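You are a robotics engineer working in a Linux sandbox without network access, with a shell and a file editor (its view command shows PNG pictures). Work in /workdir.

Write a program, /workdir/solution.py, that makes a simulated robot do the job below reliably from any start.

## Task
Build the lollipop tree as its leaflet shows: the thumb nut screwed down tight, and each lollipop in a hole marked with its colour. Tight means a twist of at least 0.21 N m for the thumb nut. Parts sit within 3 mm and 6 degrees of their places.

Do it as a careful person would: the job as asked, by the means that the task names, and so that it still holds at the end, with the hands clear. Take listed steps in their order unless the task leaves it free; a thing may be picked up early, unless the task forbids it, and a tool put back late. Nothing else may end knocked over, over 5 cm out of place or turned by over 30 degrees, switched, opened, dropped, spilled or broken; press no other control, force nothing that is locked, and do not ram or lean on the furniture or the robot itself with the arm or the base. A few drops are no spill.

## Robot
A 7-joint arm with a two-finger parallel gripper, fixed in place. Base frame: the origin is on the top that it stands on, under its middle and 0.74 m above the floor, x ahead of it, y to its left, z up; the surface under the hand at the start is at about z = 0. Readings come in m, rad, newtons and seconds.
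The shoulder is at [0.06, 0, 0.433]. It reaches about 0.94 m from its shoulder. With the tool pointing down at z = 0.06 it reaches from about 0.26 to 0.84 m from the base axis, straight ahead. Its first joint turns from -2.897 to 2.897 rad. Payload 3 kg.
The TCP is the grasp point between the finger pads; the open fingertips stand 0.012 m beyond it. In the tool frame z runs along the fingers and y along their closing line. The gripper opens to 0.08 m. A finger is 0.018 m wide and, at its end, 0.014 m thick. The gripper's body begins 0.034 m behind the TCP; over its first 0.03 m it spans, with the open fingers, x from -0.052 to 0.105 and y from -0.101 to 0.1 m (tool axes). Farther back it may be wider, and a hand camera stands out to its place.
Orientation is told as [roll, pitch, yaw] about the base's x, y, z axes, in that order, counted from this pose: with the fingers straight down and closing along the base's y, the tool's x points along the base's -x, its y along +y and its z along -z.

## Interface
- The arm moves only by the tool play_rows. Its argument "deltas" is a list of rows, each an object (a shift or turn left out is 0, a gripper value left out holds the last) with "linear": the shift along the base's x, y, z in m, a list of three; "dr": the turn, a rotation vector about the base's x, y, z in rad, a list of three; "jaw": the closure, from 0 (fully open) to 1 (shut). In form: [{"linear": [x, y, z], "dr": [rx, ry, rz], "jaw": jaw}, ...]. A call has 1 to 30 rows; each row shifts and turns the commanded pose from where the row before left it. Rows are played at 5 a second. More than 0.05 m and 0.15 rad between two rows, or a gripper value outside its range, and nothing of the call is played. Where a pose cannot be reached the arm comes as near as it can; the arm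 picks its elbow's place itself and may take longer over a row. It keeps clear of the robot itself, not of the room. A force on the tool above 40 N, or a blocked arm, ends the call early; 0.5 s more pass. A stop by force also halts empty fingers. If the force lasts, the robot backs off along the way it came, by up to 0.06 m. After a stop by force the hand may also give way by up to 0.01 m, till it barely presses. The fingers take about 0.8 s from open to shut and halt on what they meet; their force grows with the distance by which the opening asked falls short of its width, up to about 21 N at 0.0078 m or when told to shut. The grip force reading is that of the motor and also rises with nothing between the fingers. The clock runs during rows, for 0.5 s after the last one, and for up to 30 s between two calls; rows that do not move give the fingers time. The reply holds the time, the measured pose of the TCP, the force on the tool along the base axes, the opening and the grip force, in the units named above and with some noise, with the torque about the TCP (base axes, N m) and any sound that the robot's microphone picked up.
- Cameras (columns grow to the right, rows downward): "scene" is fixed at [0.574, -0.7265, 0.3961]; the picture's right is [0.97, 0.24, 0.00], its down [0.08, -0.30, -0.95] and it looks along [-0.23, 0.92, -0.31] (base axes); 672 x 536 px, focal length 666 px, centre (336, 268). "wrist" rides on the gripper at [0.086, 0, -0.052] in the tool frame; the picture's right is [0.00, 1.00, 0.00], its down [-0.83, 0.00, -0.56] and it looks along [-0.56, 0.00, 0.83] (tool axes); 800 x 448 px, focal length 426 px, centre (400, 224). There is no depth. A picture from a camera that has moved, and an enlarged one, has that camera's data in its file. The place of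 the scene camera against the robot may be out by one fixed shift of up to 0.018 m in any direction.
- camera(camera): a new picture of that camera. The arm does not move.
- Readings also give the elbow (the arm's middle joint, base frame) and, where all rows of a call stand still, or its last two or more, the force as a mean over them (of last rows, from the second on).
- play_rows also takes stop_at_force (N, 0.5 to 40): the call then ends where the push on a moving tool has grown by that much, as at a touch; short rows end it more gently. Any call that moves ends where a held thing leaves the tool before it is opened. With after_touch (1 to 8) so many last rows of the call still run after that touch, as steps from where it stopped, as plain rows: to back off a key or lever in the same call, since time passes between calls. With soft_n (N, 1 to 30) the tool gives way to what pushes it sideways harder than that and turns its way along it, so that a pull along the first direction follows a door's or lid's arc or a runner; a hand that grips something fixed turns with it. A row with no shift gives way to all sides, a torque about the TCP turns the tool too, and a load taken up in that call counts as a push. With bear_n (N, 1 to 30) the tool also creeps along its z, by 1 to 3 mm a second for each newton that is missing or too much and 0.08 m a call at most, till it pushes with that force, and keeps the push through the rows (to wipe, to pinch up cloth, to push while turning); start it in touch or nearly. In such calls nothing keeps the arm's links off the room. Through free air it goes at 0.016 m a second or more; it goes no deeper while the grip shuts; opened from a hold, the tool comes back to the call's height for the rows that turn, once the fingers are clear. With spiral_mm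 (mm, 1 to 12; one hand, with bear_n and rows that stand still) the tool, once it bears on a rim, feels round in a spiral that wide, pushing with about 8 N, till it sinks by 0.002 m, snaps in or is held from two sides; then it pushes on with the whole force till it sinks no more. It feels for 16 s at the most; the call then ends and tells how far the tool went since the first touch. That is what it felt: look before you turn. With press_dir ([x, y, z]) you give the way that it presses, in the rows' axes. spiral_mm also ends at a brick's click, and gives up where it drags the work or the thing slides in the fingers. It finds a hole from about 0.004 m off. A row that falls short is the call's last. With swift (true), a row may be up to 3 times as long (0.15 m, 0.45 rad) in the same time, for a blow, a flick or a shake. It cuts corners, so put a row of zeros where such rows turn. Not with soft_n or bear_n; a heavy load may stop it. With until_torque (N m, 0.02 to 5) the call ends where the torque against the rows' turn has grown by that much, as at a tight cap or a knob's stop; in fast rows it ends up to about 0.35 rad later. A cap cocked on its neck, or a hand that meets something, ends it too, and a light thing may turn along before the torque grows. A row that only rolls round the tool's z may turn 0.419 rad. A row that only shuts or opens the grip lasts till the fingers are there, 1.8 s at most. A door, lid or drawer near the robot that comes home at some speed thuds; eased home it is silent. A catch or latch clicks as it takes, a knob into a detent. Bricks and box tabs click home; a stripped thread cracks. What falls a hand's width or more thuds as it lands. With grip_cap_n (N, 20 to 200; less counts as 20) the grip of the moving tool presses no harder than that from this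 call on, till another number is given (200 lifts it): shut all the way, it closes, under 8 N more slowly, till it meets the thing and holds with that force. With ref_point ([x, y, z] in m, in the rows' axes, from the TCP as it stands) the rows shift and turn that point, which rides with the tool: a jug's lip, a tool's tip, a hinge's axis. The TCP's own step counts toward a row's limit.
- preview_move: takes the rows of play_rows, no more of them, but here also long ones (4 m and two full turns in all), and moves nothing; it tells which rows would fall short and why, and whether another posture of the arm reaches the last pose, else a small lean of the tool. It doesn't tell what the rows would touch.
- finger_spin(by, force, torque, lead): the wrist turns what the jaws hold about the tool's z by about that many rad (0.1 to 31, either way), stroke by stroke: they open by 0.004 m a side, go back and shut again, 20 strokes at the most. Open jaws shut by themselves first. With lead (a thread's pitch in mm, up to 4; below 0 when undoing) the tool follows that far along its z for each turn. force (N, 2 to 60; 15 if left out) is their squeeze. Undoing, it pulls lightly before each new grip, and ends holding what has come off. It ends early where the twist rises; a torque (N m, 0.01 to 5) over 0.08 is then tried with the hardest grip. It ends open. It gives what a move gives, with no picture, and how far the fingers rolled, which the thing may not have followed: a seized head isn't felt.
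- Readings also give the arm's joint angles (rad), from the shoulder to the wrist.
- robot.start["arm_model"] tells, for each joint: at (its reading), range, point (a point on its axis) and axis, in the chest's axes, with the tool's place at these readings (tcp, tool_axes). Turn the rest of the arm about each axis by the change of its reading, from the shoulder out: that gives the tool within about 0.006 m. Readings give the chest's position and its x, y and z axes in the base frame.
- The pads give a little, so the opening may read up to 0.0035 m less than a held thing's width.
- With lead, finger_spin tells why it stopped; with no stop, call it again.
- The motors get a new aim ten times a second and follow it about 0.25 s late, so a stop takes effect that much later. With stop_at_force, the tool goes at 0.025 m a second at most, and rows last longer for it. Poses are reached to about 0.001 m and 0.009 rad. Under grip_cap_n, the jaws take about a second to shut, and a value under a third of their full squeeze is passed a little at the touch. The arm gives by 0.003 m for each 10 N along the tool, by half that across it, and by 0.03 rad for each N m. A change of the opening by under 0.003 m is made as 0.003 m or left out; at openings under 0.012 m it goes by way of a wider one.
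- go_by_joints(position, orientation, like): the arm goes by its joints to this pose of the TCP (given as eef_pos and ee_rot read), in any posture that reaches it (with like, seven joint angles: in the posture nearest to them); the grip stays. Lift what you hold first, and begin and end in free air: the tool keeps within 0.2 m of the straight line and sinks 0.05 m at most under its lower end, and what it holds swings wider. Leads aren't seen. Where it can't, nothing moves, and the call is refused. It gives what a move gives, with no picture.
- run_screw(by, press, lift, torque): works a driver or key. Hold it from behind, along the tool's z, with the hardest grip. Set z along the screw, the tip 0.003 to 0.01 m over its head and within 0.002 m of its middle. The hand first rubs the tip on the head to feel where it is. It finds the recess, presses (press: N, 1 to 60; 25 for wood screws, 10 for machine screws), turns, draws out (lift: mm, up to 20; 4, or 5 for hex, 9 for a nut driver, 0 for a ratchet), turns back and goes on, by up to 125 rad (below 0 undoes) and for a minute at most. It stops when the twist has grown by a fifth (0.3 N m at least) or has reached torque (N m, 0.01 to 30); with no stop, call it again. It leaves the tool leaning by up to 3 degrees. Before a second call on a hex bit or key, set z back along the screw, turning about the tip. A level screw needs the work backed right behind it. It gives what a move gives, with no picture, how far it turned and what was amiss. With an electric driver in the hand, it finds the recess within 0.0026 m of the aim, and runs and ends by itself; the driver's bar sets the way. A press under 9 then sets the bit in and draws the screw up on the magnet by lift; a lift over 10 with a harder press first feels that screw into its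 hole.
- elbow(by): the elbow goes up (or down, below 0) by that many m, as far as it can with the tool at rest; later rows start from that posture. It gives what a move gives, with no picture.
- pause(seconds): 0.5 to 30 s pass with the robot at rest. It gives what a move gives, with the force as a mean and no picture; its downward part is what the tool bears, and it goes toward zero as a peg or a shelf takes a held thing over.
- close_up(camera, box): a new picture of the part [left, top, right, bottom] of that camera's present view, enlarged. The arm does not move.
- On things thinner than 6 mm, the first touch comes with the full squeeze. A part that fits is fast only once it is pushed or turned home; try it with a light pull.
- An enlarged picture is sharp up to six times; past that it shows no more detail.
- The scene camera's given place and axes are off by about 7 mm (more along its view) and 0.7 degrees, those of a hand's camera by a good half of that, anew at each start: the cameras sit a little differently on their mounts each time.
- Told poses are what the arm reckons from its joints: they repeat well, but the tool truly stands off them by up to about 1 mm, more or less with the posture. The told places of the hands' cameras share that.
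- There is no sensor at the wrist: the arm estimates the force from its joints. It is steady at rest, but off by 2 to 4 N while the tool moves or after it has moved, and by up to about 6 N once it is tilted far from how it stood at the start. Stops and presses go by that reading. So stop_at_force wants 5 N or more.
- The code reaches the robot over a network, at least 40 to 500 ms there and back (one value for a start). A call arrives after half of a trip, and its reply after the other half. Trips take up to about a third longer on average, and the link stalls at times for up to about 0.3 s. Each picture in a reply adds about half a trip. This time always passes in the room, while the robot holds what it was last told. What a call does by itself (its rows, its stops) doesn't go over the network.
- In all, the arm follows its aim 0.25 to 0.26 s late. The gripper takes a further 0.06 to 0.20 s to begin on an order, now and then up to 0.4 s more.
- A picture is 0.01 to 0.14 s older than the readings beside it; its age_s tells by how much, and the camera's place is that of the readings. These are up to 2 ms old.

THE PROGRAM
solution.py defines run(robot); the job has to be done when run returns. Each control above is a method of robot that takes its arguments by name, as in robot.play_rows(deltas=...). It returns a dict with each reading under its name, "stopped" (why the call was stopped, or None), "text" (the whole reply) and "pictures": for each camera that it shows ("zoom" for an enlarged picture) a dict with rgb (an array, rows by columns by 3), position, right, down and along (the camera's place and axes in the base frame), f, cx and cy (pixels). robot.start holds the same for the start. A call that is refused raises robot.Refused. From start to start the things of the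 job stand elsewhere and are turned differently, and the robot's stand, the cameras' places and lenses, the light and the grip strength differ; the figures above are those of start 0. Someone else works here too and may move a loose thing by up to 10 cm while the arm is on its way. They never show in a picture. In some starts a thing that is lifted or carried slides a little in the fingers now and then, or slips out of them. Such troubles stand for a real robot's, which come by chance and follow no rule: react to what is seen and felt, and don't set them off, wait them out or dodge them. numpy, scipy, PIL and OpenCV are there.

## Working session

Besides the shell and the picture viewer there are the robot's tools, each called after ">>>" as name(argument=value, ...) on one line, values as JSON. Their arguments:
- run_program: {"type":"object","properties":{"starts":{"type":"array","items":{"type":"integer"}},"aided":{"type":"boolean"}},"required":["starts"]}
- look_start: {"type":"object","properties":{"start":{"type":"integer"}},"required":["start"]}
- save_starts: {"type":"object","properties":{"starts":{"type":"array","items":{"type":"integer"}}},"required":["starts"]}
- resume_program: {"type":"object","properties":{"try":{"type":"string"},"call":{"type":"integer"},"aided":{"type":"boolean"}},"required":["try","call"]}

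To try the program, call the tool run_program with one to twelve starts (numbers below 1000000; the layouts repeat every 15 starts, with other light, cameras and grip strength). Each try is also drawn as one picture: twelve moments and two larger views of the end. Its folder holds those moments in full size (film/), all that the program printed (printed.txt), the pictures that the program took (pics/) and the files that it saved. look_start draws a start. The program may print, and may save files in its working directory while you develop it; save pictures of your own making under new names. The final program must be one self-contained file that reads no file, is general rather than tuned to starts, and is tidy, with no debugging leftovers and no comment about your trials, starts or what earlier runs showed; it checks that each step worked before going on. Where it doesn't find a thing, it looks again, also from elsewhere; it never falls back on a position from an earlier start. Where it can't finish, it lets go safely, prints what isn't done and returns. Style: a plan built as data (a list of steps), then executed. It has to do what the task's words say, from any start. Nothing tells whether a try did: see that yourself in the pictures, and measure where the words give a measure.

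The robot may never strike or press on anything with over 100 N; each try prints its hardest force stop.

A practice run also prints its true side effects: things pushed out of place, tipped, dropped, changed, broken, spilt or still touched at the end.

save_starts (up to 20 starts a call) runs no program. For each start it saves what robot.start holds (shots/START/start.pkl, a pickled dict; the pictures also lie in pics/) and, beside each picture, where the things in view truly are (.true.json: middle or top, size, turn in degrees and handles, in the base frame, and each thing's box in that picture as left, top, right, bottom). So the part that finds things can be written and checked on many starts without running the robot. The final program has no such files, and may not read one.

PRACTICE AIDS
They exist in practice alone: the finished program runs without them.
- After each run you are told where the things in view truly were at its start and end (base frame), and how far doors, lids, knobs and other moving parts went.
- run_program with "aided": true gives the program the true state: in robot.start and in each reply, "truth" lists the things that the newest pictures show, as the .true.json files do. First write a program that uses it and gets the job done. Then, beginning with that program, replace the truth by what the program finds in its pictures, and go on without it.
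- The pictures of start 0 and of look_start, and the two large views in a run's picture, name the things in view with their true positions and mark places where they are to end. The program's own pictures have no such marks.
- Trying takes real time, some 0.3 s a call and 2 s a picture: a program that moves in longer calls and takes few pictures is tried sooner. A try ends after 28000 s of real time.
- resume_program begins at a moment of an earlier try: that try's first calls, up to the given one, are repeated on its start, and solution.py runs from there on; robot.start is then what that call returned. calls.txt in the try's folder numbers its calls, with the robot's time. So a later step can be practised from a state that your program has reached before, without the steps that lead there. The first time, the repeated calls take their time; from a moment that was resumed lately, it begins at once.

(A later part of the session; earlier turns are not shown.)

```bash
cd /workdir; cat src/e_things.py
```

```text
# ---------------------------------------------------------------- the things

FLAT, FLAT_TURNING, FREE, UPRIGHT, ANYHOW = (0, 1), (0, 1, 5), (0, 1, 2), (0, 1, 2, 5), (0, 1, 2, 3, 4, 5)


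def circle(radius, z=0.0, count=32):
    return radius * heading(np.linspace(0, 2 * np.pi, count, endpoint=False)) + z * UP


@dataclass(eq=False)
class Thing:
    """A rigid thing: its pose, the convex patches of colour that it shows, and the room that it takes."""
    name: str
    place: np.ndarray
    axes: np.ndarray
    slides = FLAT  # the ways in which a picture can show it to have moved on the table
    radius = 0.047  # of the patch of table that it needs

    @property
    def title(self):
        return self.name

    @property
    def yaw(self):
        return bearing(self.axes[:, 0])

    def world(self, points):
        return self.place + points @ self.axes.T

    def moved(self, place, axes):
        """The thing after a change of frame."""
        return replace(self, place=place + axes @ self.place, axes=axes @ self.axes)

    def seen_from(self, place, axes):
        return self.moved(-place @ axes, axes.T)

    def shifted(self, shift):
        return replace(self, place=self.place + shift)

    def taken_as(self, kind):
        return kind(self.name, self.place, self.axes)

    def drum(self, radius, bottom, top):
        return self.place[0], self.place[1], radius, self.place[2] + bottom, self.place[2] + top

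    def rings(self, *rings):
        """Rings of balls round its axis, each given by its height, its radius and the balls' radius."""
        return np.vstack([balls_at(self.world(circle(radius, z, int(radius / 0.0019) + 1)), size) for z, radius, size in rings])

    def outlines(self, view):
        return [(colour, *outline(view, points)) for colour, points in self.patches(view)
                if view.depth(points).min() > 0.02]


class Foot(Thing):
    radius = FOOT_RADIUS

    def patches(self, view):
        return [("orange", self.world(np.vstack([circle(FOOT_RADIUS, z, 40) for z in (0.001, FOOT_THICKNESS - 0.004)])))]

    def shape(self):
        return Shape(drums=[self.drum(FOOT_RADIUS, 0, FOOT_THICKNESS), self.drum(COLLAR_RADIUS, 0, COLLAR_TOP),
                            self.drum(0.01, 0, NUT_SEAT), self.drum(0.004, 0, STUD_TOP)],
                     balls=self.rings((FOOT_THICKNESS - 0.003, FOOT_RADIUS - 0.003, 0.003),
                                      (STUD_TOP - 0.003, 0, 0.005),
                                      *((z, 0, 0.01) for z in np.arange(POST_SHOULDER, 0.04, -0.014))))


class Post(Thing):
    def patches(self, view):
        return [("not any orange", self.world(circle(POST_SIDE / np.sqrt(2), POST_SHOULDER, 4) @ rz(np.pi / 4)))]


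class Tier(Thing):
    slides = FLAT_TURNING

    @property
    def kind(self):
        return TIERS[self.name]

    @property
    def radius(self):
        return self.kind.radius

    def holes(self):
        return [(colour, self.world(self.kind.ring * heading(angle) + DISC_THICKNESS * UP))
                for colour, angle in self.kind.marks]

    def patches(self, view):
        return [(colour, hole + circle(MARK_RADIUS, count=24) @ self.axes.T) for colour, hole in self.holes()]

    def shape(self):
        kind, size = self.kind, DISC_THICKNESS / 4
        return Shape(drums=[self.drum(kind.radius, 0, DISC_THICKNESS), self.drum(kind.hub, 0, kind.height)],
                     balls=self.rings((size, kind.radius - size, 1.3 * size), (3 * size, kind.radius - size, 1.3 * size),
                                      (2 * size, 0.55 * kind.radius, 2 * size), (kind.height - 0.003, kind.hub - 0.003, 0.004)))


class WholeTier(Tier):
    """A tier from near by, where the rim of its disc can be measured too."""

    def patches(self, view):
        rim = np.vstack([circle(self.kind.radius, z, 30) for z in (0.0005, DISC_THICKNESS)])
        return super().patches(view) + [("tone", self.world(rim))]


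class Nut(Thing):
    def patches(self, view):
        rings = ((0.011, 0), (NUT_RADIUS - 0.0006, 0.0057), (NUT_RADIUS - 0.0006, 0.019), (0.011, NUT_HEIGHT))
        return [("amber", self.world(np.vstack([circle(*ring, 20) for ring in rings])))]

    def shape(self):
        return Shape(drums=[self.drum(NUT_RADIUS, 0, NUT_HEIGHT)],
                     balls=self.rings((0.007, NUT_RADIUS - 0.007, 0.007), (NUT_HEIGHT - 0.006, NUT_RADIUS - 0.007, 0.007)))


class Block(Thing):
    slides = FLAT_TURNING

    @property
    def box(self):
        half = np.array([BLOCK_LENGTH, BLOCK_WIDTHS[self.name], BLOCK_HEIGHT]) / 2
        return self.place + half[2] * UP, half, self.axes

    def patches(self, view):
        return [("wood", box_edges(self.box, 1.0))]

    def shape(self):
        edged = Shape.edged(self.box)
        return Shape(edged.boxes, balls=edged.balls[edged.balls[:, 2] > 0.01])


class Lollipop(Thing):
    """Named by its colour; its place is the head's middle and its z runs down the stick."""

    @property
    def title(self):
        return f"{self.name} lollipop"

    @property
    def stick(self):
        return self.axes[:, 2]

    @property
    def tip(self):
        return self.place + STICK_REACH * self.stick

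    def pointing(self, stick):
        return replace(self, axes=rz(bearing(stick)) @ ry(np.arccos(np.clip(stick[2], -1, 1))))

    def patches(self, view):
        sight = self.place - view.eye
        shrink = 1 - (HEAD_RADIUS / norm(sight)) ** 2
        rim = circle(HEAD_RADIUS * np.sqrt(max(shrink, 0))) @ (swing(view.axes[:, 2], unit(sight)) @ view.axes).T
        return [(self.name, view.eye + shrink * sight + rim)]

    def shape(self):
        along = np.concatenate([[0, 0.017, 0.0235], np.linspace(0.033, STICK_REACH - STICK_RADIUS, 7)])
        sizes = [BELT_RADIUS, 0.0035, 0.0058] + [STICK_RADIUS] * 7
        return Shape(balls=balls_at(self.place + along[:, None] * self.stick, sizes))


class WrappedHead(Lollipop):
    """A lollipop's head from near by, with the flared twist of its wrapper."""

    def patches(self, view):
        return super().patches(view) + [(self.name, self.world(np.vstack([circle(*ring, 16) for ring in TWIST])))]


class WholeLollipop(WrappedHead):
    """A lollipop from near by, where the sides and the end of its stick can be measured too."""
    slides = FLAT_TURNING

    def outlines(self, view):
        sight = unit(self.tip - view.eye)
        side = unit(np.cross(self.stick, sight))
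        front = np.cross(self.stick, side) * np.sign(self.stick @ sight)
        middles = self.place + np.linspace(0.035, STICK_REACH - 0.004, 10)[:, None] * self.stick
        end = self.tip + STICK_RADIUS * (0.9 * front + np.linspace(-0.45, 0.45, 6)[:, None] * side)
        points = np.vstack([middles + STICK_RADIUS * side, middles - STICK_RADIUS * side, end])
        run = unit(view.project(self.tip) - view.project(middles[0]))
        across = np.array([run[1], -run[0]])
        across *= np.sign(across @ (view.project(self.tip + 0.001 * side) - view.project(self.tip)))
        return super().outlines(view) + [("tone", points, np.repeat([across, -across, run], [10, 10, 6], 0))]


# ---------------------------------------------------------------- fitting things to their outlines

WIDE, NEAR, FINE = (0.01, 0.006, 0.003, 0.0015), (0.004, 0.0025, 0.0015, 0.001), (0.0015, 0.001, 0.0007)


def outline(view, points):
    """Points round the outline of a convex patch, and the outward direction of each in the picture."""
    pixels, count = view.project(points), max(len(points), 40 * (len(points) < 16))
    corners = cv2.convexHull(np.float32(pixels), returnPoints=False).ravel()
    corners = np.append(corners, corners[0])
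    sides = np.diff(pixels[corners], axis=0)
    walked = np.concatenate([[0], np.cumsum(norm(sides) + 1e-9)])
    where = np.interp((np.arange(count) + 0.5) / count * walked[-1], walked, np.arange(len(walked)))
    k, share = where.astype(int), (where % 1)[:, None]
    return (points[corners[k]] * (1 - share) + points[corners[k + 1]] * share,
            unit(sides[k] @ [[0, -1], [1, 0]] + 1e-12))


def edge_offsets(view, thing, reach):
    """Where the thing's outline should be, the pixels it moves per metre, and how far off it is (nan: not there)."""
    found = [np.zeros((0, 7))]
    for colour, points, normals in thing.outlines(view):
        pixels, depths = view.project(points), np.maximum(view.depth(points), 0.02)
        width = max(1.5, reach * view.focal / depths.mean())
        step = max(0.5, width / 16)
        offsets = step * np.arange(-int(width / step) - 4, int(width / step) + 5)
        line = pixels[:, None] + offsets[:, None] * normals[:, None]
        summed = np.cumsum(view.at(colour, line), 1)
        inner, outer = (summed[:, 4:-4] - summed[:, :-8]) / 4, (summed[:, 8:] - summed[:, 4:-4]) / 4
        contrast = norm(inner - outer) if colour == "tone" else inner - outer
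        rows, best = np.arange(len(line)), (contrast * (1 - 0.3 * np.abs(offsets[4:-4]) / width)).argmax(1)
        edge = offsets[4:-4][best] + step * (0.5 if colour == "tone" else 4 * (inner + outer)[rows, best] - 3.5)
        edge[contrast[rows, best] < (0.07 if colour == "tone" else 0.6)] = np.nan
        local = np.column_stack([normals * view.focal, -((pixels - view.centre) * normals).sum(1)])
        near = pixels[:, None] + np.array([-2, 0, 2])[:, None] * normals[:, None]
        visible = (view.at("open", near).min(1) > 0.99) & (view.at("open", line[rows, best + 8]) > 0.99)
        found.append(np.column_stack([points, local @ view.axes.T / depths[:, None], edge])[visible])
    found = np.vstack(found)
    return found[:, :3], found[:, 3:6], found[:, 6]


def edge_equations(view, thing, reach):
    """For each edge found: how a shift, a turn and a swelling of the thing move it, its offset and its scale."""
    points, slopes, offsets = edge_offsets(view, thing, reach)
    points, slopes, offsets = (a[np.isfinite(offsets)] for a in (points, slopes, offsets))
    return (np.column_stack([slopes, np.cross(points - thing.place, slopes), norm(slopes)]), offsets,
            np.maximum(1.2, 0.5 * reach * norm(slopes)), points)


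def robust_solve(matrix, offsets, scales, priors, start):
    """Least squares that ignores offsets far beyond their scale; the priors say how large the unknowns may be."""
    offsets, solution = offsets + matrix @ start, start
    for widen in (4, 3, 2, 1.5, 1, 1):
        weights = np.maximum(0, 1 - ((offsets - matrix @ solution) / (widen * scales)) ** 2) ** 2
        weighted = matrix.T * weights / (0.4 * scales) ** 2
        solution = np.linalg.solve(weighted @ matrix + np.diag(np.asarray(priors) ** -2.0), weighted @ offsets)
    return solution


def nudged(thing, freedoms, amounts):
    change = np.zeros(6)
    change[list(freedoms)] = amounts
    return replace(thing, place=thing.place + change[:3], axes=turned(change[3:]) @ thing.axes)


def fit(thing, views, freedoms, reaches=NEAR, doubt=(0.01, 0.2)):
    """The thing moved, in the given freedoms and by about doubt (metres, radians), onto its outline in the views."""
    priors = np.append(np.repeat(doubt, 3)[list(freedoms)], 0.00025)
    change, fitted = np.zeros(len(priors)), thing
    for reach in reaches:
        matrix, offsets, scales, _ = map(np.concatenate, zip(*(edge_equations(v, fitted, reach) for v in views)))
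        change = robust_solve(matrix[:, [*freedoms, 6]], offsets, scales, priors, np.append(change[:-1], 0))
        fitted = nudged(thing, freedoms, change[:-1])
    return fitted


def support(thing, view, room=None, reach=0.0015):
    """How many points of the thing's outline a view confirms, and how many it ought to show."""
    points, _, offsets = edge_offsets(view, thing, reach)
    if room is not None and len(points):
        offsets = offsets[~room.hides(view.eye, points)]
    return np.array([np.isfinite(offsets).sum(), len(offsets)])


def confirmed(thing, views, room=None, share=0.5, least=12):
    """Whether the views that ought to show the thing do so."""
    counts = sum(support(thing, view, room) for view in views)
    return counts[0] >= max(least, share * counts[1])


def calibrate(camera, things, views, reaches):
    """Finds the camera's errors of mounting and the table's level from things that stood still in the views."""
    for reach in reaches:
        starts = np.cumsum([7 + 3 * len(views)] + [len(freedoms) + 1 for _, freedoms in things])
        equations = []
        for (j, view), (k, (thing, freedoms)) in product(enumerate(views), enumerate(things)):
            matrix, offsets, scales, points = edge_equations(view, thing, reach)
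            block, slopes = np.zeros((len(offsets), starts[-1])), matrix[:, :3]
            block[:, :3] = -slopes @ view.told[1]
            block[:, 3:6] = -np.cross(points - view.eye, slopes) @ view.told[1]
            block[:, 6] = -slopes[:, 2]
            block[:, 7 + 3 * j:10 + 3 * j] = -slopes
            block[:, starts[k]:starts[k + 1]] = matrix[:, [*freedoms, 6]]
            equations.append((block, offsets, scales))
        priors = [0.005] * 3 + [0.01] * 3 + [0.0007] + [0.00025] * 3 * len(views)
        priors += [prior for _, freedoms in things for prior in [0.1] * len(freedoms) + [0.0003]]
        change = robust_solve(*map(np.concatenate, zip(*equations)), priors, np.zeros(starts[-1]))
        camera.shift, camera.turn = camera.shift + change[:3], turned(change[3:6]) @ camera.turn
        camera.level += change[6]
        things = [(nudged(thing, freedoms, change[starts[k]:starts[k + 1] - 1]), freedoms)
                  for k, (thing, freedoms) in enumerate(things)]
```

```bash
cd /workdir; cat src/f_find.py src/g_bench.py
```

```text
# ---------------------------------------------------------------- finding things

CELL, CLEAR_STICK = 0.003, 0.9
STATIONS = np.concatenate([[0.017, 0.022], np.linspace(0.031, STICK_REACH - 0.0015, 12),
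                           STICK_REACH + np.array([0.003, 0.006])])


class TopView:
    """The bench as seen from above, put together from several views."""

    def __init__(self, views, leaflet, fixtures):
        self.views, (self.origin, self.yaw), self.maps = views, leaflet, {}
        across, ahead = np.meshgrid(np.arange(-BENCH_SIDE, BENCH_SIDE, CELL), np.arange(-0.68, SHEET_DEPTH, CELL))
        self.cells = self.origin + np.stack([across, ahead, 0 * ahead], -1) @ rz(self.yaw).T
        coarse, self.weights = self.cells[::8, ::8] + 0.02 * UP, []
        for view in views:
            clear = np.float32(~fixtures.hides(view.eye, coarse)) * (0.4 / norm(coarse - view.eye)) ** 3
            self.weights.append(cv2.resize(clear, self.cells.shape[1::-1]) * view.shows(self.cells))

    def map(self, colour, z):
        """From 1 where all views show the colour at that height to -1 where none does; 0 where unseen."""
        if (colour, z) not in self.maps:
            votes = sum(weight * (2 * view.at(colour, view.project(self.cells + z * UP)) - 1)
                        for view, weight in zip(self.views, self.weights))
            self.maps[colour, z] = np.float32(votes / (sum(self.weights) + 0.03))
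        return self.maps[colour, z]

    def match(self, patterns, z, size, angles):
        """The best place and axes for patterns (colour, signed distance from its patches), and its score."""
        span_ = CELL * np.arange(-int(size / CELL), int(size / CELL) + 1)
        points, best = np.stack(np.meshgrid(span_, span_, [0]), -1)[:, :, 0], (-1,)
        for angle in angles:
            total = 0
            for colour, distance in patterns:
                gaps = distance(points @ rz(angle))
                inside, border = gaps < -0.001, (gaps > 0.002) & (gaps < 0.008)
                kernel = np.float32(inside / inside.sum() - border / border.sum())
                total = total + cv2.filter2D(self.map(colour, z), -1, kernel, borderType=cv2.BORDER_CONSTANT)
            cell = np.unravel_index(total.argmax(), total.shape)
            if total[cell] / 2 / len(patterns) > best[0]:
                best = total[cell] / 2 / len(patterns), self.cells[cell], rz(self.yaw + angle)
        return best


def find_foot(top):
    score, place, axes = top.match([("orange", lambda p: norm(p) - FOOT_RADIUS)], 0.012, FOOT_RADIUS + 0.01, [0.0])
    return fit(Foot("foot", place, axes), top.views, FLAT, WIDE) if score > 0.4 else None


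def find_tier(top, name):
    """A tier by its marks: on the table, in its seat, or else caught on the post or on something low."""
    kind = TIERS[name]

    def marks(colour):
        middles = kind.ring * heading(np.array([angle for c, angle in kind.marks if c == colour]))
        return colour, lambda p: np.abs(norm(p[..., None, :] - middles).min(-1) - 0.007) - 0.004

    patterns, angles = [marks(c) for c in sorted(dict(kind.marks))], np.arange(0, np.pi / 2, 0.004 / kind.ring)
    for heights, least in (((0, kind.seat), 0.3), ((0.013, BLOCK_HEIGHT, 0.055, POST_SHOULDER), 0.15)):
        matches = [(*top.match(patterns, z + DISC_THICKNESS, kind.ring + 0.02, angles), z) for z in heights]
        for score, place, axes, z in sorted(matches, key=lambda match: -match[0]):
            if score > least:
                tier = fit(Tier(name, place + z * UP, axes), top.views, ANYHOW, WIDE[1:], (0.01, 0.1))
                if z in (0, kind.seat) and abs(tier.place[2] - z) < 0.003 and tier.axes[2, 2] > np.cos(rad(3)):
                    tier = fit(Tier(name, at_height(tier.place, z), rz(tier.yaw)), top.views, FLAT_TURNING)
                if confirmed(tier, top.views, share=0.3):
                    return tier
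    return None


def find_block(top, name):
    half = np.array([BLOCK_LENGTH / 2, BLOCK_WIDTHS[name] / 2, 1])
    score, place, axes = top.match([("wood", lambda p: (np.abs(p) - half).max(-1))], BLOCK_HEIGHT, 0.135,
                                   rad(np.arange(0, 180, 3)))
    return fit(Block(name, place, axes), top.views, FLAT_TURNING, WIDE) if score > 0.5 else None


def round_blobs(view, colour):
    """Middles and radii, in pixels, of the round parts of a colour's patches."""
    mask = np.uint8(view.layer(colour))
    outlines = [c for c in cv2.findContours(mask, cv2.RETR_EXTERNAL, cv2.CHAIN_APPROX_SIMPLE)[0] if len(c) > 6]
    depth = cv2.distanceTransform(cv2.drawContours(mask, outlines, -1, 1, -1), cv2.DIST_L2, 5)
    blobs = []
    while depth.max() > 4 and len(blobs) < 30:
        _, radius, _, middle = cv2.minMaxLoc(depth)
        blobs.append((np.array(middle) + 0.5, radius))
        cv2.circle(depth, middle, int(1.5 * radius), 0, -1)
    return blobs


def ball_votes(views, colour, places, radius):
    """For each view and place, how well a ball shows there (1 at best), or nan where it is out of the picture."""
    ring, votes = circle(1.0, count=12)[:, :2], []
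    for view in views:
        pixels = view.project(places)[:, None]
        size = (radius * view.focal / np.maximum(view.depth(places), 0.02))[:, None, None]
        inside, outside = (view.at(colour, pixels + share * size * ring).mean(1) for share in (0.75, 1.4))
        votes.append(np.where(view.shows(places), inside - outside, np.nan))
    return np.array(votes)


def find_balls(views, colour, radius, room, heights):
    """Middles of balls of a colour, the surest first."""
    found = []
    for view in views:
        for pixel, size in round_blobs(view, colour):
            places = view.on_level(pixel, heights)
            ratio = size * view.depth(places) / (radius * view.focal)
            places = places[(ratio > 0.72) & (ratio < 1.25) & (room.solid_distance(places) > radius - 0.006)]
            if len(places):
                votes = ball_votes(views, colour, places, radius)
                total = np.nansum(np.maximum(votes - 0.3, -0.15), 0) - 2 * places[:, 2]
                found.append((total.max(), places[total.argmax()]))
    kept = []
    for total, place in sorted(found, key=lambda f: -f[0]):
        if total > 0.25 and all(norm(place - other) > 1.5 * radius for other in kept):
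            kept.append(place)
    return kept


def middle_hue(place, views, radius):
    hues = [view.at("hsv", view.project(place + circle(radius, count=12)))
            for view in views if view.shows(place)] + [np.zeros((0, 3))]
    hues = np.vstack(hues)
    hues = hues[(hues[:, 1] > 0.5) & (np.abs(hues[:, 0] - 45) < 15), 0]
    return np.median(hues) if len(hues) else 0.0


def find_nut(views, room, foot):
    """The nut: on the stud, or else standing on the table or on another part."""
    nuts = [fit(Nut("nut", at_height(foot.place, NUT_SEAT + 0.004), np.eye(3)), views, (2,), WIDE[1:])] if foot else []
    heights = np.array([0, DISC_THICKNESS, BLOCK_HEIGHT] + [kind.seat + DISC_THICKNESS for kind in TIERS.values()])
    nuts += [fit(Nut("nut", place - 0.015 * UP, np.eye(3)), views, FLAT)
             for place in find_balls(views, "amber", NUT_RADIUS, room, heights + 0.015)]
    return next((nut for nut in nuts if confirmed(nut, views, room)
                 and 30 < middle_hue(nut.place + 0.015 * UP, views, 0.006) < 43), None)


def sideways(pixels):
    """For lines of pixels, the direction across each."""
    return (unit(pixels[:, -1] - pixels[:, 0] + 1e-9) @ [[0, 1], [-1, 0]])[:, None]


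def stick_votes(view, lollipop, sticks, hidden):
    """For each direction, how well the view shows a wrapper's twist and then a white stick that way."""
    points = lollipop.place + STATIONS[:, None] * sticks[:, None]
    pixels = view.project(points)
    scale = view.focal / np.maximum(view.depth(points), 0.02)
    side = sideways(pixels) * scale[..., None]
    left, a, b, right = (view.at("tone", pixels + across * side) for across in (-0.0036, -0.0007, 0.0007, 0.0036))
    middle = (a + b) / 2
    lighter = middle.min(-1) - np.maximum(left.min(-1), right.min(-1))
    unlike = np.minimum(norm(middle - left), norm(middle - right)) - 0.5 * norm(left - right) - np.ptp(middle, axis=-1)
    ridge = np.tanh(np.maximum(lighter, 0.35 * unlike) / 0.15).clip(0)
    twist = view.at(lollipop.name, pixels[:, :2]) - 0.5
    past_head = norm(pixels - view.project(lollipop.place)) > (HEAD_RADIUS + 0.002) * scale
    votes = np.hstack([3 * twist, ridge[:, 2:-2] - 0.15, -ridge[:, -2:]])
    return (votes * (past_head & ~hidden & (view.at("open", pixels) > 0.99))).sum(1) / 15


def directions(count):
    k = np.arange(count) + 0.5
    z = 1 - 2 * k / count
    return np.sqrt(1 - z * z)[:, None] * heading(k * np.pi * (3 - np.sqrt(5))) + z[:, None] * UP


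def best_direction(score, sticks):
    for keep, spread in ((10, 0.025), (4, 0.01), (2, 0.004)):
        sticks = sticks[np.argsort(-score(sticks))[:keep]]
        sticks = unit(np.vstack([sticks] + [sticks + size * spread * offset
                                            for size in (0.5, 1.2) for offset in directions(14)]))
    return sticks[score(sticks).argmax()]


def find_stick(lollipop, views, room):
    """The lollipop with its stick turned as the views show it and as it can rest."""
    views = sorted((v for v in views if v.shows(lollipop.place)), key=lambda v: norm(v.eye - lollipop.place))[:6]
    room = room.around(lollipop.place, 0.1)
    aloft = min(lollipop.place[2], room.solid_distance(lollipop.place)) > HEAD_RADIUS + 0.02

    def score(sticks):
        tips = lollipop.place + STICK_REACH * sticks
        inside = room.solid_distance(lollipop.place + STATIONS[:, None] * sticks[:, None]) < -0.002
        resting = 3 * (sticks[:, 2] < -0.99) if aloft else np.exp(-((tips[:, 2] - STICK_RADIUS) / 0.002) ** 2)
        return (sum(stick_votes(view, lollipop, sticks, inside) for view in views) + 0.1 * resting
                - 2 * (tips[:, 2] < -0.001) - 0.5 * inside[:, :7].any(1))

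    drop = np.clip((lollipop.place[2] - STICK_RADIUS) / STICK_REACH, -1, 1)
    return lollipop.pointing(best_direction(score, np.vstack([directions(2500), circle(np.sqrt(1 - drop ** 2), -drop, 240)])))


def find_heads(views, room):
    found = []
    for colour in ("red", "yellow", "green"):
        for place in find_balls(views, colour, HEAD_RADIUS, room, np.arange(HEAD_HEIGHT, 0.2, 0.004)):
            head = fit(Lollipop(colour, place, np.eye(3)), views, FREE)
            if head.place[2] < HEAD_HEIGHT + 0.004:
                head = fit(replace(head, place=at_height(head.place, HEAD_HEIGHT)), views, FLAT)
            if (all(norm(head.place - other.place) > 0.02 for other in found) and confirmed(head, views, room)
                    and room.solid_distance(head.place) > HEAD_RADIUS / 2
                    and (colour != "yellow" or middle_hue(head.place, views, 0.005) > 43)):
                found.append(head)
    return found


def seated_in(hole, head):
    """The lollipop standing in the hole, if its head is where it then would be."""
    reach = hole - HOLE_DEPTH * UP - head.place
    fits = norm(reach[:2]) < 0.01 and abs(norm(reach) - STICK_REACH) < 0.003 and reach[2] < 0
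    return head.pointing(unit(reach)) if fits else None


def find_things(views, leaflet):
    """Everything on the bench that the views show."""
    room = leaflet_shape(*leaflet) + STAND
    top = TopView(views, leaflet, room)
    large, small = (find_tier(top, name) for name in TIERS)
    hidden = large is not None and large.place[2] == large.kind.seat
    foot = Foot("foot", at_height(large.place, 0), large.axes) if hidden else find_foot(top)
    things = [t for t in (foot, large, small, *(find_block(top, name) for name in BLOCK_WIDTHS)) if t]
    room = sum((thing.shape() for thing in things), room)
    holes = [hole for tier in (large, small) if tier for _, hole in tier.holes()]
    for head in find_heads(views, room):
        things.append(next(filter(None, (seated_in(hole, head) for hole in holes)), None) or find_stick(head, views, room))
    return things + list(filter(None, [find_nut(views, room, foot)]))


def calibrate_on_bench(camera, views, leaflet):
    """Calibrates the camera, first roughly on the big things and then on the marks and the heads."""
    camera.seat_on(views)
    for finely in (False, True):
        room = leaflet_shape(*leaflet) + STAND
        top = TopView(views, leaflet, room)
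        things = [t for t in (find_foot(top), *(find_block(top, name) for name in BLOCK_WIDTHS)) if t]
        if finely:
            tiers = [t for t in (find_tier(top, name) for name in TIERS) if t]
            things = tiers + find_heads(views, sum((thing.shape() for thing in things + tiers), room))
        calibrate(camera, [(t, FREE if t.place[2] > 0.02 else t.slides) for t in things], views,
                  (0.003, 0.002, 0.0015) if finely else (0.02, 0.012, 0.006, 0.003))
        leaflet = find_leaflet(views, leaflet)
    return leaflet


def find_post(view, foot):
    """The square post, from an enlarged picture from above."""
    posts = [fit(Post("post", foot.place, rz(yaw)), [view], FLAT_TURNING, (0.003, 0.0015, 0.0007, 0.0004))
             for yaw in rad([0, 22.5, 45, 67.5])]
    post = max(posts, key=lambda p: support(p, view, reach=0.0003)[0])
    found, due = support(post, view, reach=0.0003)
    if found < max(20, 0.6 * due):
        raise Trouble("the post's square is not clear")
    return post


def held_stick_votes(view, tones, lollipop, sticks):
    """For each direction, how well a near view shows the two sides of a stick that ends where it should."""
    stations = np.concatenate([np.linspace(0.034, STICK_REACH - 0.005, 14),
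                               STICK_REACH + 0.001 * np.array([-3.1, -2.3, -1.5, -0.7, 0.0, 1.1, 1.7, 2.4])])
    points = lollipop.place + stations[:, None] * sticks[:, None]
    pixels = view.project(points)
    side = sideways(pixels) * view.focal / view.depth(points)[..., None]
    left, a, middle, b, right = (lookup(tones, pixels + across * side) for across in (-0.0028, -0.001, 0, 0.001, 0.0028))
    sides = (np.tanh(norm(left - a) / 0.12) + np.tanh(norm(right - b) / 0.12)) / 2
    core = (a + 2 * middle + b) / 4
    ridge, steps = norm(core - left) + norm(core - right) - norm(left - right), norm(np.diff(core, axis=1))
    inside, beyond = ridge[:, 15:19].min(1), ridge[:, 19:].mean(1)
    ending = (inside - beyond) / (inside + 2 * beyond + 0.04)
    evenness = (steps[:, 18] - steps[:, 10:17].max(1)) / (steps[:, 10:19].max(1) + 0.04)
    return sides[:, :18].mean(1) + 0.35 * ending + 0.25 * evenness


def find_held_lollipop(views, held):
    """The lollipop between the fingers, measured afresh as far as the views show it; poses are in the tool's frame."""
    view, (place, axes) = views[-1], views[-1].hand
    expected = found = held.moved(place, axes).taken_as(WrappedHead)
    across = unit(np.cross(expected.place - view.eye, axes[:, 1]))
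    pitch, skew = grid(rad(np.arange(-30, 31, 0.75)), rad(np.arange(-14, 14.1, 0.5)))

    def votes(sticks):
        return np.mean([held_stick_votes(view, other.layer("tone"), head, sticks) for other in views], 0)

    def score(sticks):
        moved = norm(view.ray(view.project(head.place + STICK_REACH * sticks)) - unit(expected.tip - view.eye))
        return votes(sticks) + 0.12 * np.exp(-(moved / 0.006) ** 2) - 0.8 * norm(sticks - expected.stick)

    for _ in range(2):
        head = expected.pointing(found.stick)
        slide = max(np.arange(-0.012, 0.0121, 0.001),
                    key=lambda d: support(head.shifted(d * across), view, reach=0.001)[0] - 500 * abs(d))
        head = fit(head.shifted(slide * across), [view], FREE, FINE, (0.0005, 0))
        stick = best_direction(score, axes @ ry(pitch) @ rz(skew) @ held.stick)
        clear = votes(stick[None])[0] > CLEAR_STICK
        DEBUG.append(votes(stick[None])[0])
        found = head.pointing(stick if clear else expected.stick)
    if not confirmed(found, [view], share=0.3):
        raise Trouble("the lollipop is not between the fingers")
    if clear:
        found = fit(found.taken_as(WholeLollipop), [view], ANYHOW, (0.0004,), (0.0002, 0.01))
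    return found.taken_as(Lollipop).seen_from(place, axes)
DEBUG=[]


# ---------------------------------------------------------------- the bench: what is known, and looking again

BUSY_SPACE = Shape([span((-2, 2), (-2, 2), (0, 0.2))])
OVERVIEW = ((-0.3, -0.36), (-0.3, -0.06), (0.03, -0.1), (0.36, -0.06), (0.36, -0.36), (0.03, -0.36))
INVENTORY = {"foot": 1, "nut": 1, "red": 4, "yellow": 4, "green": 4, **dict.fromkeys([*TIERS, *BLOCK_WIDTHS], 1)}


def camera_axes(azimuth, tilt, roll):
    """Axes of a camera that looks down, leaning by tilt so that it looks toward azimuth."""
    return rz(azimuth) @ ry(-tilt) @ rz(roll - azimuth) @ DOWN


class Bench:
    """The things on the table and in the hand, as last seen."""

    def __init__(self, robot):
        self.arm = Arm(robot)
        self.camera = Camera(robot.start["pictures"]["wrist"], self.arm.place, self.arm.axes)
        self.leaflet, self.things, self.surveys = None, [], 0
        self.held, self.holds = None, None  # the thing in the hand, in the tool's frame, and the kind of its hold
        self.way_out = None  # the places by which the hand gets clear from where it is
        self.setbacks = []  # the visits that did not work out
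        self.site = None  # where the foot stood when it had room round it
        self.known = self.checked = self.nut_tight = False

    def named(self, name):
        return [thing for thing in self.things if thing.name == name]

    def find(self, name):
        if not self.named(name):
            raise Trouble(f"the {name} was not found")
        return self.named(name)[0]

    def room(self, *without):
        fixtures = leaflet_shape(*self.leaflet) if self.leaflet else Shape()
        return sum((thing.shape() for thing in self.things if thing not in without), fixtures)

    def on_post(self, thing):
        return any(norm((thing.place - foot.place)[:2]) < 0.006 for foot in self.named("foot"))

    def mounted(self, name):
        return any(self.on_post(tier) and abs(tier.place[2] - tier.kind.seat) < 0.003 for tier in self.named(name))

    def holes(self, colour):
        return [(tier, k) for name in TIERS if self.mounted(name) for tier in self.named(name)
                for k, (mark, _) in enumerate(tier.holes()) if mark == colour]

    def planted(self, colour):
        """For each hole of the colour, the lollipop that stands in it, or None."""
        return [next((lollipop for lollipop in self.named(colour) if seated_in(tier.holes()[k][1], lollipop)), None)
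                for tier, k in self.holes(colour)]

    def loose(self, *colours):
        return [lollipop for colour in colours for lollipop in self.named(colour) if lollipop not in self.planted(colour)]

    def travel(self, goal):
        arm, room = self.arm, self.room()
        load = None if self.held is None else self.held.shape().balls
        if clearance(BUSY_SPACE, np.array([arm.q, goal]), arm.gap, load).min() > 0.01:
            room = room + BUSY_SPACE
        route = find_route(room, arm.q, goal, arm.gap, load)
        if route is None:
            raise NoWay("there is no free way")
        for q in route:
            arm.go(q)

    def picture(self):
        picture = self.arm.call("camera", camera="wrist")["pictures"]["wrist"]
        return View(self.camera, picture, (self.arm.place, self.arm.axes), self.arm.gap)

    def zoom(self, view, points):
        """An enlarged picture of the part of the present view that holds the points."""
        pixels = view.project(points)
        half = np.maximum((np.ptp(pixels, axis=0) / view.size).max() / 2, 1 / 12).clip(0, 0.5) * view.size
        middle = np.clip((pixels.min(0) + pixels.max(0)) / 2, half, view.size - half)
        box = [int(v) for v in np.concatenate([middle - half, middle + half])]
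        picture = self.arm.call("close_up", camera="wrist", box=box)["pictures"]["zoom"]
        return View(self.camera, picture, view.reading, view.gap)

    def look_at(self, target, distance, azimuth, tilt, roll, cost):
        """Takes a picture of the target from the handiest of the given sides, with the hand above everything."""
        room, axes = self.room() + BUSY_SPACE, camera_axes(azimuth, tilt, roll)
        places, tools = self.camera.hand_poses(target - np.reshape(distance, (-1, 1)) * axes[..., 2], axes)
        free = hand_clearance((room + STAND).around(target, 0.7, 0.1), places, tools, self.arm.gap) > 0.015
        order = np.argsort(np.where(free, cost, np.inf))[:min(200, free.sum())]
        q, effort = best_postures(room, places[order], tools[order], self.arm.q)
        for k in np.argsort(effort + cost[order])[:min(4, np.isfinite(effort).sum())]:
            with suppress(NoWay):
                self.travel(q[k])
                return self.picture()
        raise NoWay("there is no free place to look from")

    def look_around(self):
        """Turns the hand on the spot, high over the table, until the leaflet is found."""
        arm, views = self.arm, []
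        out = bearing(arm.place - SHOULDER)
        for reach, height in ((0.4, 0.46), (0.36, 0.56)):
            arm.move(at_height(SHOULDER + reach * heading(out), height), step=0.045)
            for wrist in (1.9, 0.63, -0.63, -1.9, -3.14):
                arm.go(np.append(arm.q[:6], wrist))
                views.append(self.picture())
            self.camera.balance_on(views)
            with suppress(Trouble):
                self.leaflet = find_leaflet(views)
                return views
        raise Trouble("the leaflet was not found")

    def overview(self, slant):
        """Pictures that cover the table in front of the leaflet, from straight above or slanting toward the robot."""
        place, yaw = self.leaflet
        azimuth, tilt, roll = grid(rad(np.arange(0, 360, 45)), rad([0, 10, 20, 30, 40]), yaw + rad(np.arange(0, 360, 30)))
        azimuth, tilt, roll = (a[(tilt > 0) | (azimuth == 0)] for a in (azimuth, tilt, roll))
        views, spots = [], [place + rz(yaw) @ (across, ahead, 0) for across, ahead in OVERVIEW]
        first = np.argmin(norm(np.array(spots) - self.arm.place)) if self.surveys else 0
        for target in spots[first:] + spots[:first]:
            sight = camera_axes(azimuth, tilt, roll)[..., 2]
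            wanted = np.sin(slant) * heading(bearing(-target) + self.surveys % 3 - 1) - np.cos(slant) * UP
            cost = 2 * norm(sight - wanted) + 0.6 * np.abs(np.cos(roll - yaw)) + STAND.hides(target - 0.44 * sight, target)
            with suppress(NoWay):
                views.append(self.look_at(target, 0.44, azimuth, tilt, roll, cost))
        return views

    def survey(self):
        """Finds all things afresh; while any is missing, looks from other sides too."""
        views = [] if self.leaflet else self.look_around()
        for slant in rad([0, 35]):
            views += self.overview(slant)
            if not views:
                raise Trouble("the bench could not be looked at")
            if not self.surveys:
                self.leaflet = calibrate_on_bench(self.camera, views, self.leaflet)
                self.arm.set_level(self.camera.level)
            self.surveys += 1
            self.things = find_things(views, self.leaflet)
            if all(len(self.named(name)) == count for name, count in INVENTORY.items()):
                return

    def look_again(self, thing, view, freedoms=None, reaches=NEAR):
        """The thing as the view shows it now; as it was where the view cannot tell."""
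        room = self.room(thing).around(thing.place, 0.4) + STAND
        close = isinstance(thing, Lollipop) and view.depth(thing.place) < 0.25
        model = thing.taken_as(WholeLollipop) if close else thing
        fitted = fit(model, [view], freedoms or model.slides, reaches, (0.004, 0.06))
        found, due = support(fitted, view, room)
        if due < 16:
            return thing
        if found < 0.5 * due:
            raise Trouble(f"the {thing.title} is not where it was")
        return fitted.taken_as(type(thing))

    def follow_tree(self, tier, view):
        """Measures a mounted tier, and moves the whole tree along with it."""
        fitted = self.look_again(tier, view, UPRIGHT, WIDE[1:])
        if abs(fitted.place[2] - tier.kind.seat) > 0.004:
            raise Trouble(f"the {tier.name} is not in its seat")
        turn = rz(fitted.yaw - tier.yaw)
        shift = at_height(fitted.place - turn @ tier.place, 0)
        for thing in self.things:
            if thing.name == "foot" or (thing.place[2] > 0.03 and norm((thing.place - fitted.place)[:2]) < 0.095):
                thing.place, thing.axes = shift + turn @ thing.place, turn @ thing.axes
        return fitted
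```

```bash
cd /workdir; cat src/h_plan.py
```

```text
# ---------------------------------------------------------------- planning to take and to leave things

HANDY_COST = 3.5


@dataclass(frozen=True)
class Holds:
    """Ways to hold a thing: its places and axes in the tool's frame, and how much each is disliked."""
    places: np.ndarray
    axes: np.ndarray
    costs: np.ndarray
    width: float  # the opening that is read when it is held
    gaps: tuple  # openings for coming and going, the widest first

    def only(self, held):
        return replace(self, places=held.place[None], axes=held.axes[None], costs=np.zeros(1))


@dataclass
class Way:
    """Straight legs of the tool away from a pose, as the shifts to their corners, and the posture at their end."""
    shifts: np.ndarray
    q: np.ndarray


@dataclass(eq=False)
class Visit:
    """A pose in which the hand takes or leaves a thing, with its ways there when empty and when loaded."""
    thing: Thing
    holds: Holds
    place: np.ndarray
    axes: np.ndarray
    gap: float
    empty: Way
    loaded: Way
    cost: float

    @property
    def held(self):
        return self.thing.seen_from(self.place, self.axes)


def spins(degrees):
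    return rad(np.arange(0, 360, degrees))


def first(found):
    return next(iter(found), None)


def tool_poses(places, axes, held_places, held_axes):
    """Where the tool is when a thing that it holds so stands so."""
    tools = axes @ np.swapaxes(held_axes, -1, -2)
    return places - (tools @ held_places[..., None])[..., 0], tools


def upright_holds(height, pitches, width, gaps):
    """Holds on a standing thing's axis at a height, with the hand leaning by the pitches, the first one liked best."""
    axes = np.swapaxes(ry(rad(pitches)) @ DOWN, 1, 2)
    return Holds(-height * axes[..., 2], axes, 2 * np.abs(rad(pitches) - rad(pitches[0])), width, gaps)


def tier_holds(kind, pitches=(57, 50, 64, 72, 40, 30)):
    return upright_holds(kind.height - 0.012, pitches, 2 * kind.hub + 0.0005, (0.06, 0.05))


def nut_holds(pitches=(0,)):
    return upright_holds(0.016, pitches, 0.0305, (0.052, 0.044, 0.039))


def lying(colour, middle, way):
    """A lollipop that lies on the table with its stick pointing that way."""
    slope = np.arccos((STICK_RADIUS - HEAD_HEIGHT) / STICK_REACH)
    return Lollipop(colour, middle + HEAD_HEIGHT * UP - 0.034 * heading(way), rz(way) @ ry(slope))


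def standing(colour, hole):
    return Lollipop(colour, hole + (STICK_REACH - HOLE_DEPTH) * UP, DOWN)


def candidates(things, holds, turns):
    """Tool poses for every thing, hold and turn about the thing's axis, with the thing's and the hold's number."""
    t, h, turn = grid(np.arange(len(things)), np.arange(len(holds.costs)), turns)
    places, axes = (np.array([getattr(thing, key) for thing in things]) for key in ("place", "axes"))
    return *tool_poses(places[t], axes[t] @ rz(turn), holds.places[h], holds.axes[h]), t, h


def lollipop_holds(pitches, skews, offsets, stations, width, gaps):
    """Holds by the stick's angles from the fingers, the grasped point's offset and its station along the stick."""
    pitch, skew, k, station = grid(rad(pitches), rad(skews), np.arange(len(offsets)), stations)
    axes, offset = ry(pitch) @ rx(skew), np.array(offsets)[k]
    costs = 1.5 * np.abs(skew) + (norm(offset * (1.5, 0, 1)) / 0.009) ** 2 + 10 * (station - stations[0])
    holds = Holds(offset - station[:, None] * axes[..., 2], axes, costs, width, gaps)
    shape = Lollipop("", np.zeros(3), np.eye(3)).shape()
    hands = tool_poses(np.zeros(3), np.eye(3), holds.places, axes)
    free = (hand_clearance(shape, *hands, width + 0.003) > -0.001) & (hand_clearance(shape, *hands, gaps[-1]) > 0.0005)
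    heights = hand_height(*candidates([lying("", np.zeros(3), 0.0)], holds, spins(15))[:2], gaps[-1])
    free &= heights.reshape(len(costs), -1).max(1) > -0.006
    return Holds(holds.places[free], axes[free], costs[free], width, gaps)


POST_HOLD = upright_holds(0.128, (0,), POST_SIDE, (0.04,))
HEAD_OFFSETS = (0, 0, 0), (0, 0, 0.003), (-0.003, 0, 0.005), (0, 0, 0.007)
HEAD_GRIP = 0.0256, (0.042, 0.036, 0.032)
PLAIN_HOLDS = lollipop_holds([39, 29, 49], [0], HEAD_OFFSETS[2:3], [0.0], *HEAD_GRIP)
PLANTING_HOLDS = lollipop_holds(np.arange(24, 57, 5.0), np.arange(-24, 25, 12), HEAD_OFFSETS, [0.0], *HEAD_GRIP)
SHIFTING_HOLDS = (
    lollipop_holds(np.arange(-165, 180, 15), np.arange(-45, 46, 15), HEAD_OFFSETS[1:], [0.0], *HEAD_GRIP),
    lollipop_holds(np.arange(-165, 180, 15), [-75, -65, -55, -45, 45, 55, 65, 75],
                   [(x, 0, z) for x in (-0.0055, -0.003, 0, 0.003, 0.0055) for z in (0.005, 0.0075, 0.009)],
                   [0.0], *HEAD_GRIP),
    lollipop_holds(np.r_[-150:-29:15, 30:151:15], [0], [(0, 0, z) for z in (0.003, 0.006, 0.0075, 0.009)],
                   [0.04, 0.05, 0.06, 0.068], 0.003, (0.022, 0.013)),
)


def fitting_holds(camera, thing):
    """The holds with which a thing is built in; of a lollipop the camera has to see the whole stick."""
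    if not isinstance(thing, Lollipop):
        return tier_holds(thing.kind) if isinstance(thing, Tier) else nut_holds()
    border = camera.border(PLANTING_HOLDS.places + STICK_REACH * PLANTING_HOLDS.axes[..., 2])
    costs = PLANTING_HOLDS.costs + np.where(border > 25, np.maximum(0, 1 - border / 80) ** 2, np.inf)
    return replace(PLANTING_HOLDS, costs=costs)


def shifting_holds(thing):
    """The families of holds with which a thing can be moved over the table."""
    if isinstance(thing, Lollipop):
        return SHIFTING_HOLDS
    return [tier_holds(thing.kind, (30, 0, 15, 45, 60, 72)) if isinstance(thing, Tier)
            else nut_holds((0, 15, 30, 45, -15, -30))]


def rate_poses(room, places, axes, costs, gap, least, near=None, most=2000):
    """The costs of tool poses with tightness and awkwardness added (infinite: impossible), and their postures."""
    height, postures = hand_height(places, axes, gap), np.zeros((len(places), 7))
    costs = costs + np.where(height > 0.0003, 0.6 * np.maximum(0, 1 - height / 0.003) ** 2, np.inf)
    k = np.flatnonzero(np.isfinite(costs))
    if len(k):
        middle = places[k].mean(0)
        gaps = hand_clearance((room + STAND + POLE).around(middle, 0.21 + norm(places[k] - middle).max()),
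                              places[k], axes[k], gap)
        costs[k] += np.where(gaps > least, 2 * np.maximum(0, 1 - gaps / 0.012) ** 2, np.inf)
    order = np.argsort(costs)[:np.isfinite(costs).sum()]
    costs[order[most:]] = np.inf
    for k in np.array_split(order[:most], len(order[:most]) // 400 + 1):
        postures[k], effort = best_postures(room, places[k], axes[k], near)
        costs[k] += effort
    return costs, postures


def likeness(places, axes, place, turn):
    """1 for tool poses that are the same as the given one, falling to 0 as they differ."""
    return np.exp(-(norm(places - place) / 0.03) ** 2 - 2 * (3 - (axes * turn).sum((1, 2))))


def legs_away(axes, loaded, rise):
    """Ways out from a pose, the plainest first."""
    back = -axes[:, 2]
    backing = [[0.07 * back], [0.07 * back, 0.07 * UP], [0.03 * back, 0.1 * UP], [0.13 * back]]
    rising = [[0.08 * UP], [0.15 * UP]]
    aside = [[length * heading(bearing(back) + turn), *then] for length in (0.05, 0.12)
             for turn in rad([0, 45, -45, 90, -90, 135, -135, 180]) for then in ([0.1 * UP], [])]
    if rise:
        return [[rise * UP] + legs for legs in [[], [0.04 * UP]] + backing + rising + aside]
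    return ((rising + backing if loaded else backing + rising)
            + [[start] + legs for legs in aside for start in (0.032 * UP, 0.008 * UP, 0.035 * back)])


def find_way(room, q, gap, load=None, rise=0.0):
    """A way out from a posture on which nothing gets tighter than it is there."""
    place, axes = tool_pose(q)
    near = (room + STAND + POLE).around(place, 0.45)

    def gaps_at(shifts):
        poses = place + shifts, np.broadcast_to(axes, (len(shifts), 3, 3))
        found = np.minimum(hand_clearance(near, *poses, gap), 4 * hand_height(*poses, gap))
        return np.column_stack([found] + ([] if load is None else [load_clearance(near, *poses, load)]))

    needed = np.minimum(gaps_at(np.zeros((1, 3))), 0.005) - 0.001
    if rise:
        needed[:, 1:][needed[:, 1:] < 0] = -1  # what is threaded on or stuck in something
    for legs in legs_away(axes, load is not None, rise):
        corners = np.cumsum([np.zeros(3)] + legs, 0)
        between = np.vstack([np.linspace(a, b, int(norm(b - a) / 0.007) + 2) for a, b in zip(corners, corners[1:])])
        if gaps_at(corners[-1:]).min() > 0.016 and all((gaps_at(part) > needed).all() for part in (between[2::5], between)):
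            path = track(q, place + corners[1:], axes)
            if path is not None and np.min(arm_clearance(room, path)) > 0:
                return Way(corners, path[-1])
    return None


def visits(bench, room, things, holds, turns, dislike=None, least=0.0015, rise=0.0):
    """Visits at which the hand holds one of the things where it stands or is to stand, the best first."""
    places, axes, t, h = candidates(things, holds, turns)
    costs = holds.costs[h] + (0 if dislike is None else dislike(places, axes, t))
    for setback in bench.setbacks:
        costs = costs + 3 * likeness(places, axes, setback.place, setback.axes) + (norm(places - setback.place) < 0.02)
    costs, postures = rate_poses(room, places, axes, costs, holds.gaps[-1], least, bench.arm.q, most=600)
    for _ in range(10):
        k = costs.argmin()
        if np.isinf(costs[k]):
            return
        thing, pose = things[t[k]], (places[k:k + 1], axes[k:k + 1])
        rooms = [min(hand_clearance(room + STAND, *pose, gap)[0], 4 * hand_height(*pose, gap)[0], 0.004) for gap in holds.gaps]
        gap = holds.gaps[np.argmax(np.array(rooms) > rooms[-1] - 0.0004)]
        load = thing.seen_from(places[k], axes[k]).shape().balls
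        loaded = find_way(room, postures[k], holds.width, load, rise)
        empty = loaded and find_way(room + thing.shape(), postures[k], gap)
        if empty:
            yield Visit(thing, holds, places[k], axes[k], gap, empty, loaded, costs[k])
        costs += 2 * likeness(places, axes, places[k], axes[k])
        costs[k] = np.inf


def tiers_on(foot):
    return [Tier(name, at_height(foot.place, kind.seat), foot.axes) for name, kind in TIERS.items()]


def grown_tree(foot):
    """The room that the tree will take when it is finished."""
    return sum((tier.shape() for tier in tiers_on(foot)),
               Shape(drums=[foot.drum(0.088, 0.06, 0.134), foot.drum(0.052, 0.1, 0.194)]))


def drawing_out(bench, thing):
    """How far a thing has to go straight up before it is free."""
    if isinstance(thing, Lollipop):
        return 0.045 * (thing.stick[2] < -0.95)
    return (STUD_TOP + 0.03 - thing.place[2]) * (thing.place[2] > 0.03 and bench.on_post(thing))


def picks(bench, room, thing, holds, least=0.0015, dislike=None):
    return visits(bench, room, [thing], holds, spins(10), dislike, least, drawing_out(bench, thing))


def fittings(bench, room, targets, holds, turns, dislike=None):
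    return visits(bench, room, targets, holds, turns, dislike, 0.001, drawing_out(bench, targets[0]))


def fit_for(room, target, holds, turns):
    """The holds, each with the cost added of bringing the thing to its target with it."""
    places, axes, _, h = candidates([target], holds, turns)
    costs = rate_poses(room, places, axes, holds.costs[h], holds.gaps[-1], 0.003)[0]
    return replace(holds, costs=costs.reshape(len(holds.costs), -1).min(1))


def resting_places(bench, thing):
    """Poses for the thing on free parts of the table from which it is easy to take again, and their costs."""
    place, yaw = bench.leaflet
    room = sum(map(grown_tree, bench.named("foot")), bench.room(thing))
    spots = np.column_stack(grid(np.arange(-0.42, 0.46, 0.025), np.arange(-0.46, -0.07, 0.025), [0]))
    spots = place + spots @ rz(yaw).T
    free = (room + STAND).distance(spots + HEAD_HEIGHT * UP) - thing.radius
    costs = (np.where(free > 0.005, 4 * np.maximum(0, 1 - free / 0.09) ** 2, np.inf) + 4 * np.abs(norm(spots) - 0.52)
             + norm(spots - bench.arm.place))
    things, prices = [], []
    for _ in range(5):
        spot = spots[costs.argmin()]
        if isinstance(thing, Lollipop):
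            things += [lying(thing.name, spot, way) for way in spins(30)]
        else:
            things += [replace(thing, place=spot, axes=np.eye(3))]
        prices += [costs.min()] * (len(things) - len(prices))
        costs[norm(spots - spot) < 0.1] = np.inf
    holds = PLAIN_HOLDS if isinstance(thing, Lollipop) else fitting_holds(bench.camera, thing)
    places, axes, _, _ = candidates(things, holds, [np.pi] if isinstance(thing, Lollipop) else spins(30))
    retaking = rate_poses(room, places, axes, 0.0, holds.gaps[0], 0.008)[0].reshape(len(things), -1)
    return things, prices + np.sort(retaking)[:, 1]


def layings(bench, held, holds, places=None):
    """Visits at which the held thing can be put down; a lollipop may be let go a little above the table."""
    things, costs = places or resting_places(bench, held)
    lifts = (0.001, 0.004, 0.008) if isinstance(held, Lollipop) else (0.0,)
    costs = (costs[:, None] + 150 * np.array(lifts)).ravel()
    return visits(bench, bench.room(), [thing.shifted(lift * UP) for thing in things for lift in lifts], holds.only(held),
                  spins(15), lambda places, axes, t: costs[t], least=0.005)


def standing_in(bench, colour):
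    """A lollipop as it is to stand in each free hole of the colour, those nearest the robot first."""
    holes = [tier.holes()[k][1] for (tier, k), taken in zip(bench.holes(colour), bench.planted(colour)) if not taken]
    return [standing(colour, hole) for hole in sorted(holes, key=norm)]


def plantings(bench, targets, holds):
    """Visits at which a lollipop is planted, liked less for a later target and where the tree hides the stick."""
    room = bench.room()

    def dislike(places, axes, t):
        eyes = places + axes @ bench.camera.seat + 0.025 * UP
        tips = np.array([target.tip + 0.025 * UP for target in targets])[t]
        lines = np.concatenate([np.linspace(tips + rise * UP, eyes, 12) for rise in (0.0, 0.015, 0.03)])
        return 2.0 * t + 2.5 * (room.around(targets[0].place, 0.35).distance(lines).min(0) < 0.004)

    return fittings(bench, room, targets, holds, spins(7.5), dislike)


def cheapest(found):
    return min(filter(None, found), key=lambda visit: visit.cost, default=None)


def pick_for_planting(bench, colour):
    """The best visit to a loose lollipop that gives a hold with which it can go into a hole, or None."""
    for target in standing_in(bench, colour):
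        holds = fit_for(bench.room(), target, fitting_holds(bench.camera, target), spins(15))
        spare = holds.costs.min()
        offers = [pick for lollipop in bench.loose(colour)
                  for pick in islice(picks(bench, bench.room(lollipop), lollipop, holds), 3) if pick.cost < spare + 4.5]
        for pick in sorted(offers, key=lambda pick: pick.cost):
            if first(plantings(bench, [target], holds.only(pick.held))):
                return pick
    return None


def pick_for_post(bench, thing, target, turns, dislike=None):
    """A visit to a tier or the nut that gives a hold with which it can go on the post, or None."""
    room, holds = bench.room(thing), fitting_holds(bench.camera, thing)
    return first(pick for pick in picks(bench, room, thing, fit_for(room, target, holds, spins(15)), dislike=dislike)
                 if first(fittings(bench, room, [target], holds.only(pick.held), turns)))


def pick_for_shifting(bench, thing, room, least):
    """A visit to the thing that gives a hold with which it can be laid down in a better place, or None."""
    found = [pick for holds in shifting_holds(thing) for pick in islice(picks(bench, room, thing, holds, least), 5)]
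    places = resting_places(bench, thing) if found else None
    return first(pick for pick in sorted(found, key=lambda pick: pick.cost)
                 if first(layings(bench, pick.held, pick.holds, places)))


def crowding(bench):
    """The parts so near the foot that the tree would keep the hand from them."""
    foot = bench.find("foot")
    parts = bench.loose(*LOLLIPOP_COLOURS) + bench.named("nut") + bench.named("small tier")
    room = bench.room(*parts, *bench.named("large tier")) + grown_tree(foot)
    return [part for part in parts if norm((part.place - foot.place)[:2]) < 0.22
            and not first(picks(bench, room, part, fitting_holds(bench.camera, part), 0.003))]


def site_cost(bench, foot):
    """How hard it would be to plant in the worst hole of a tree built on this foot."""
    tiers, worst = tiers_on(foot), 0.0
    room = sum((part.shape() for part in (foot, *tiers)), leaflet_shape(*bench.leaflet))
    for colour in LOLLIPOP_COLOURS:
        for hole in sorted((hole for tier in tiers for mark, hole in tier.holes() if mark == colour), key=norm):
            lollipop = standing(colour, hole)
            visit = first(fittings(bench, room, [lollipop], PLAIN_HOLDS, spins(15)))
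            worst, room = max(worst, visit.cost if visit else 20.0), room + lollipop.shape()
    return worst


def better_site(bench):
    """The foot slid clear of the robot's stand and the leaflet, if some hole is hard to reach where it is."""
    foot = bench.find("foot")
    now = site_cost(bench, foot)
    if now < HANDY_COST:
        return None
    reach, way = grid(np.arange(0, 0.15, 0.02), spins(15))
    paths = np.linspace(foot.place, foot.place + reach[:, None] * heading(way), 12)
    gaps = bench.room(foot).distance(paths + HEAD_HEIGHT * UP).min(0)
    from_stand, from_leaflet = (shape.solid_distance(paths[-1] + 0.08 * UP) for shape in (STAND, leaflet_shape(*bench.leaflet)))
    cramped = np.maximum(0, 0.3 - from_stand) ** 2 + 2 * np.maximum(0, 0.21 - from_leaflet) ** 2 + 0.05 * reach ** 2
    spot = paths[-1, np.where(gaps > min(gaps[0] - 0.001, FOOT_RADIUS + 0.008), cramped, np.inf).argmin()]
    costs = {Foot("foot", spot, rz(foot.yaw + turn)): abs(turn) for turn in rad([0, 15, -15, 30, -30, 45])}
    costs = {site: cost + site_cost(bench, site) for site, cost in costs.items()}
    return min(costs, key=costs.get) if min(costs.values()) < now - 1 else None
```

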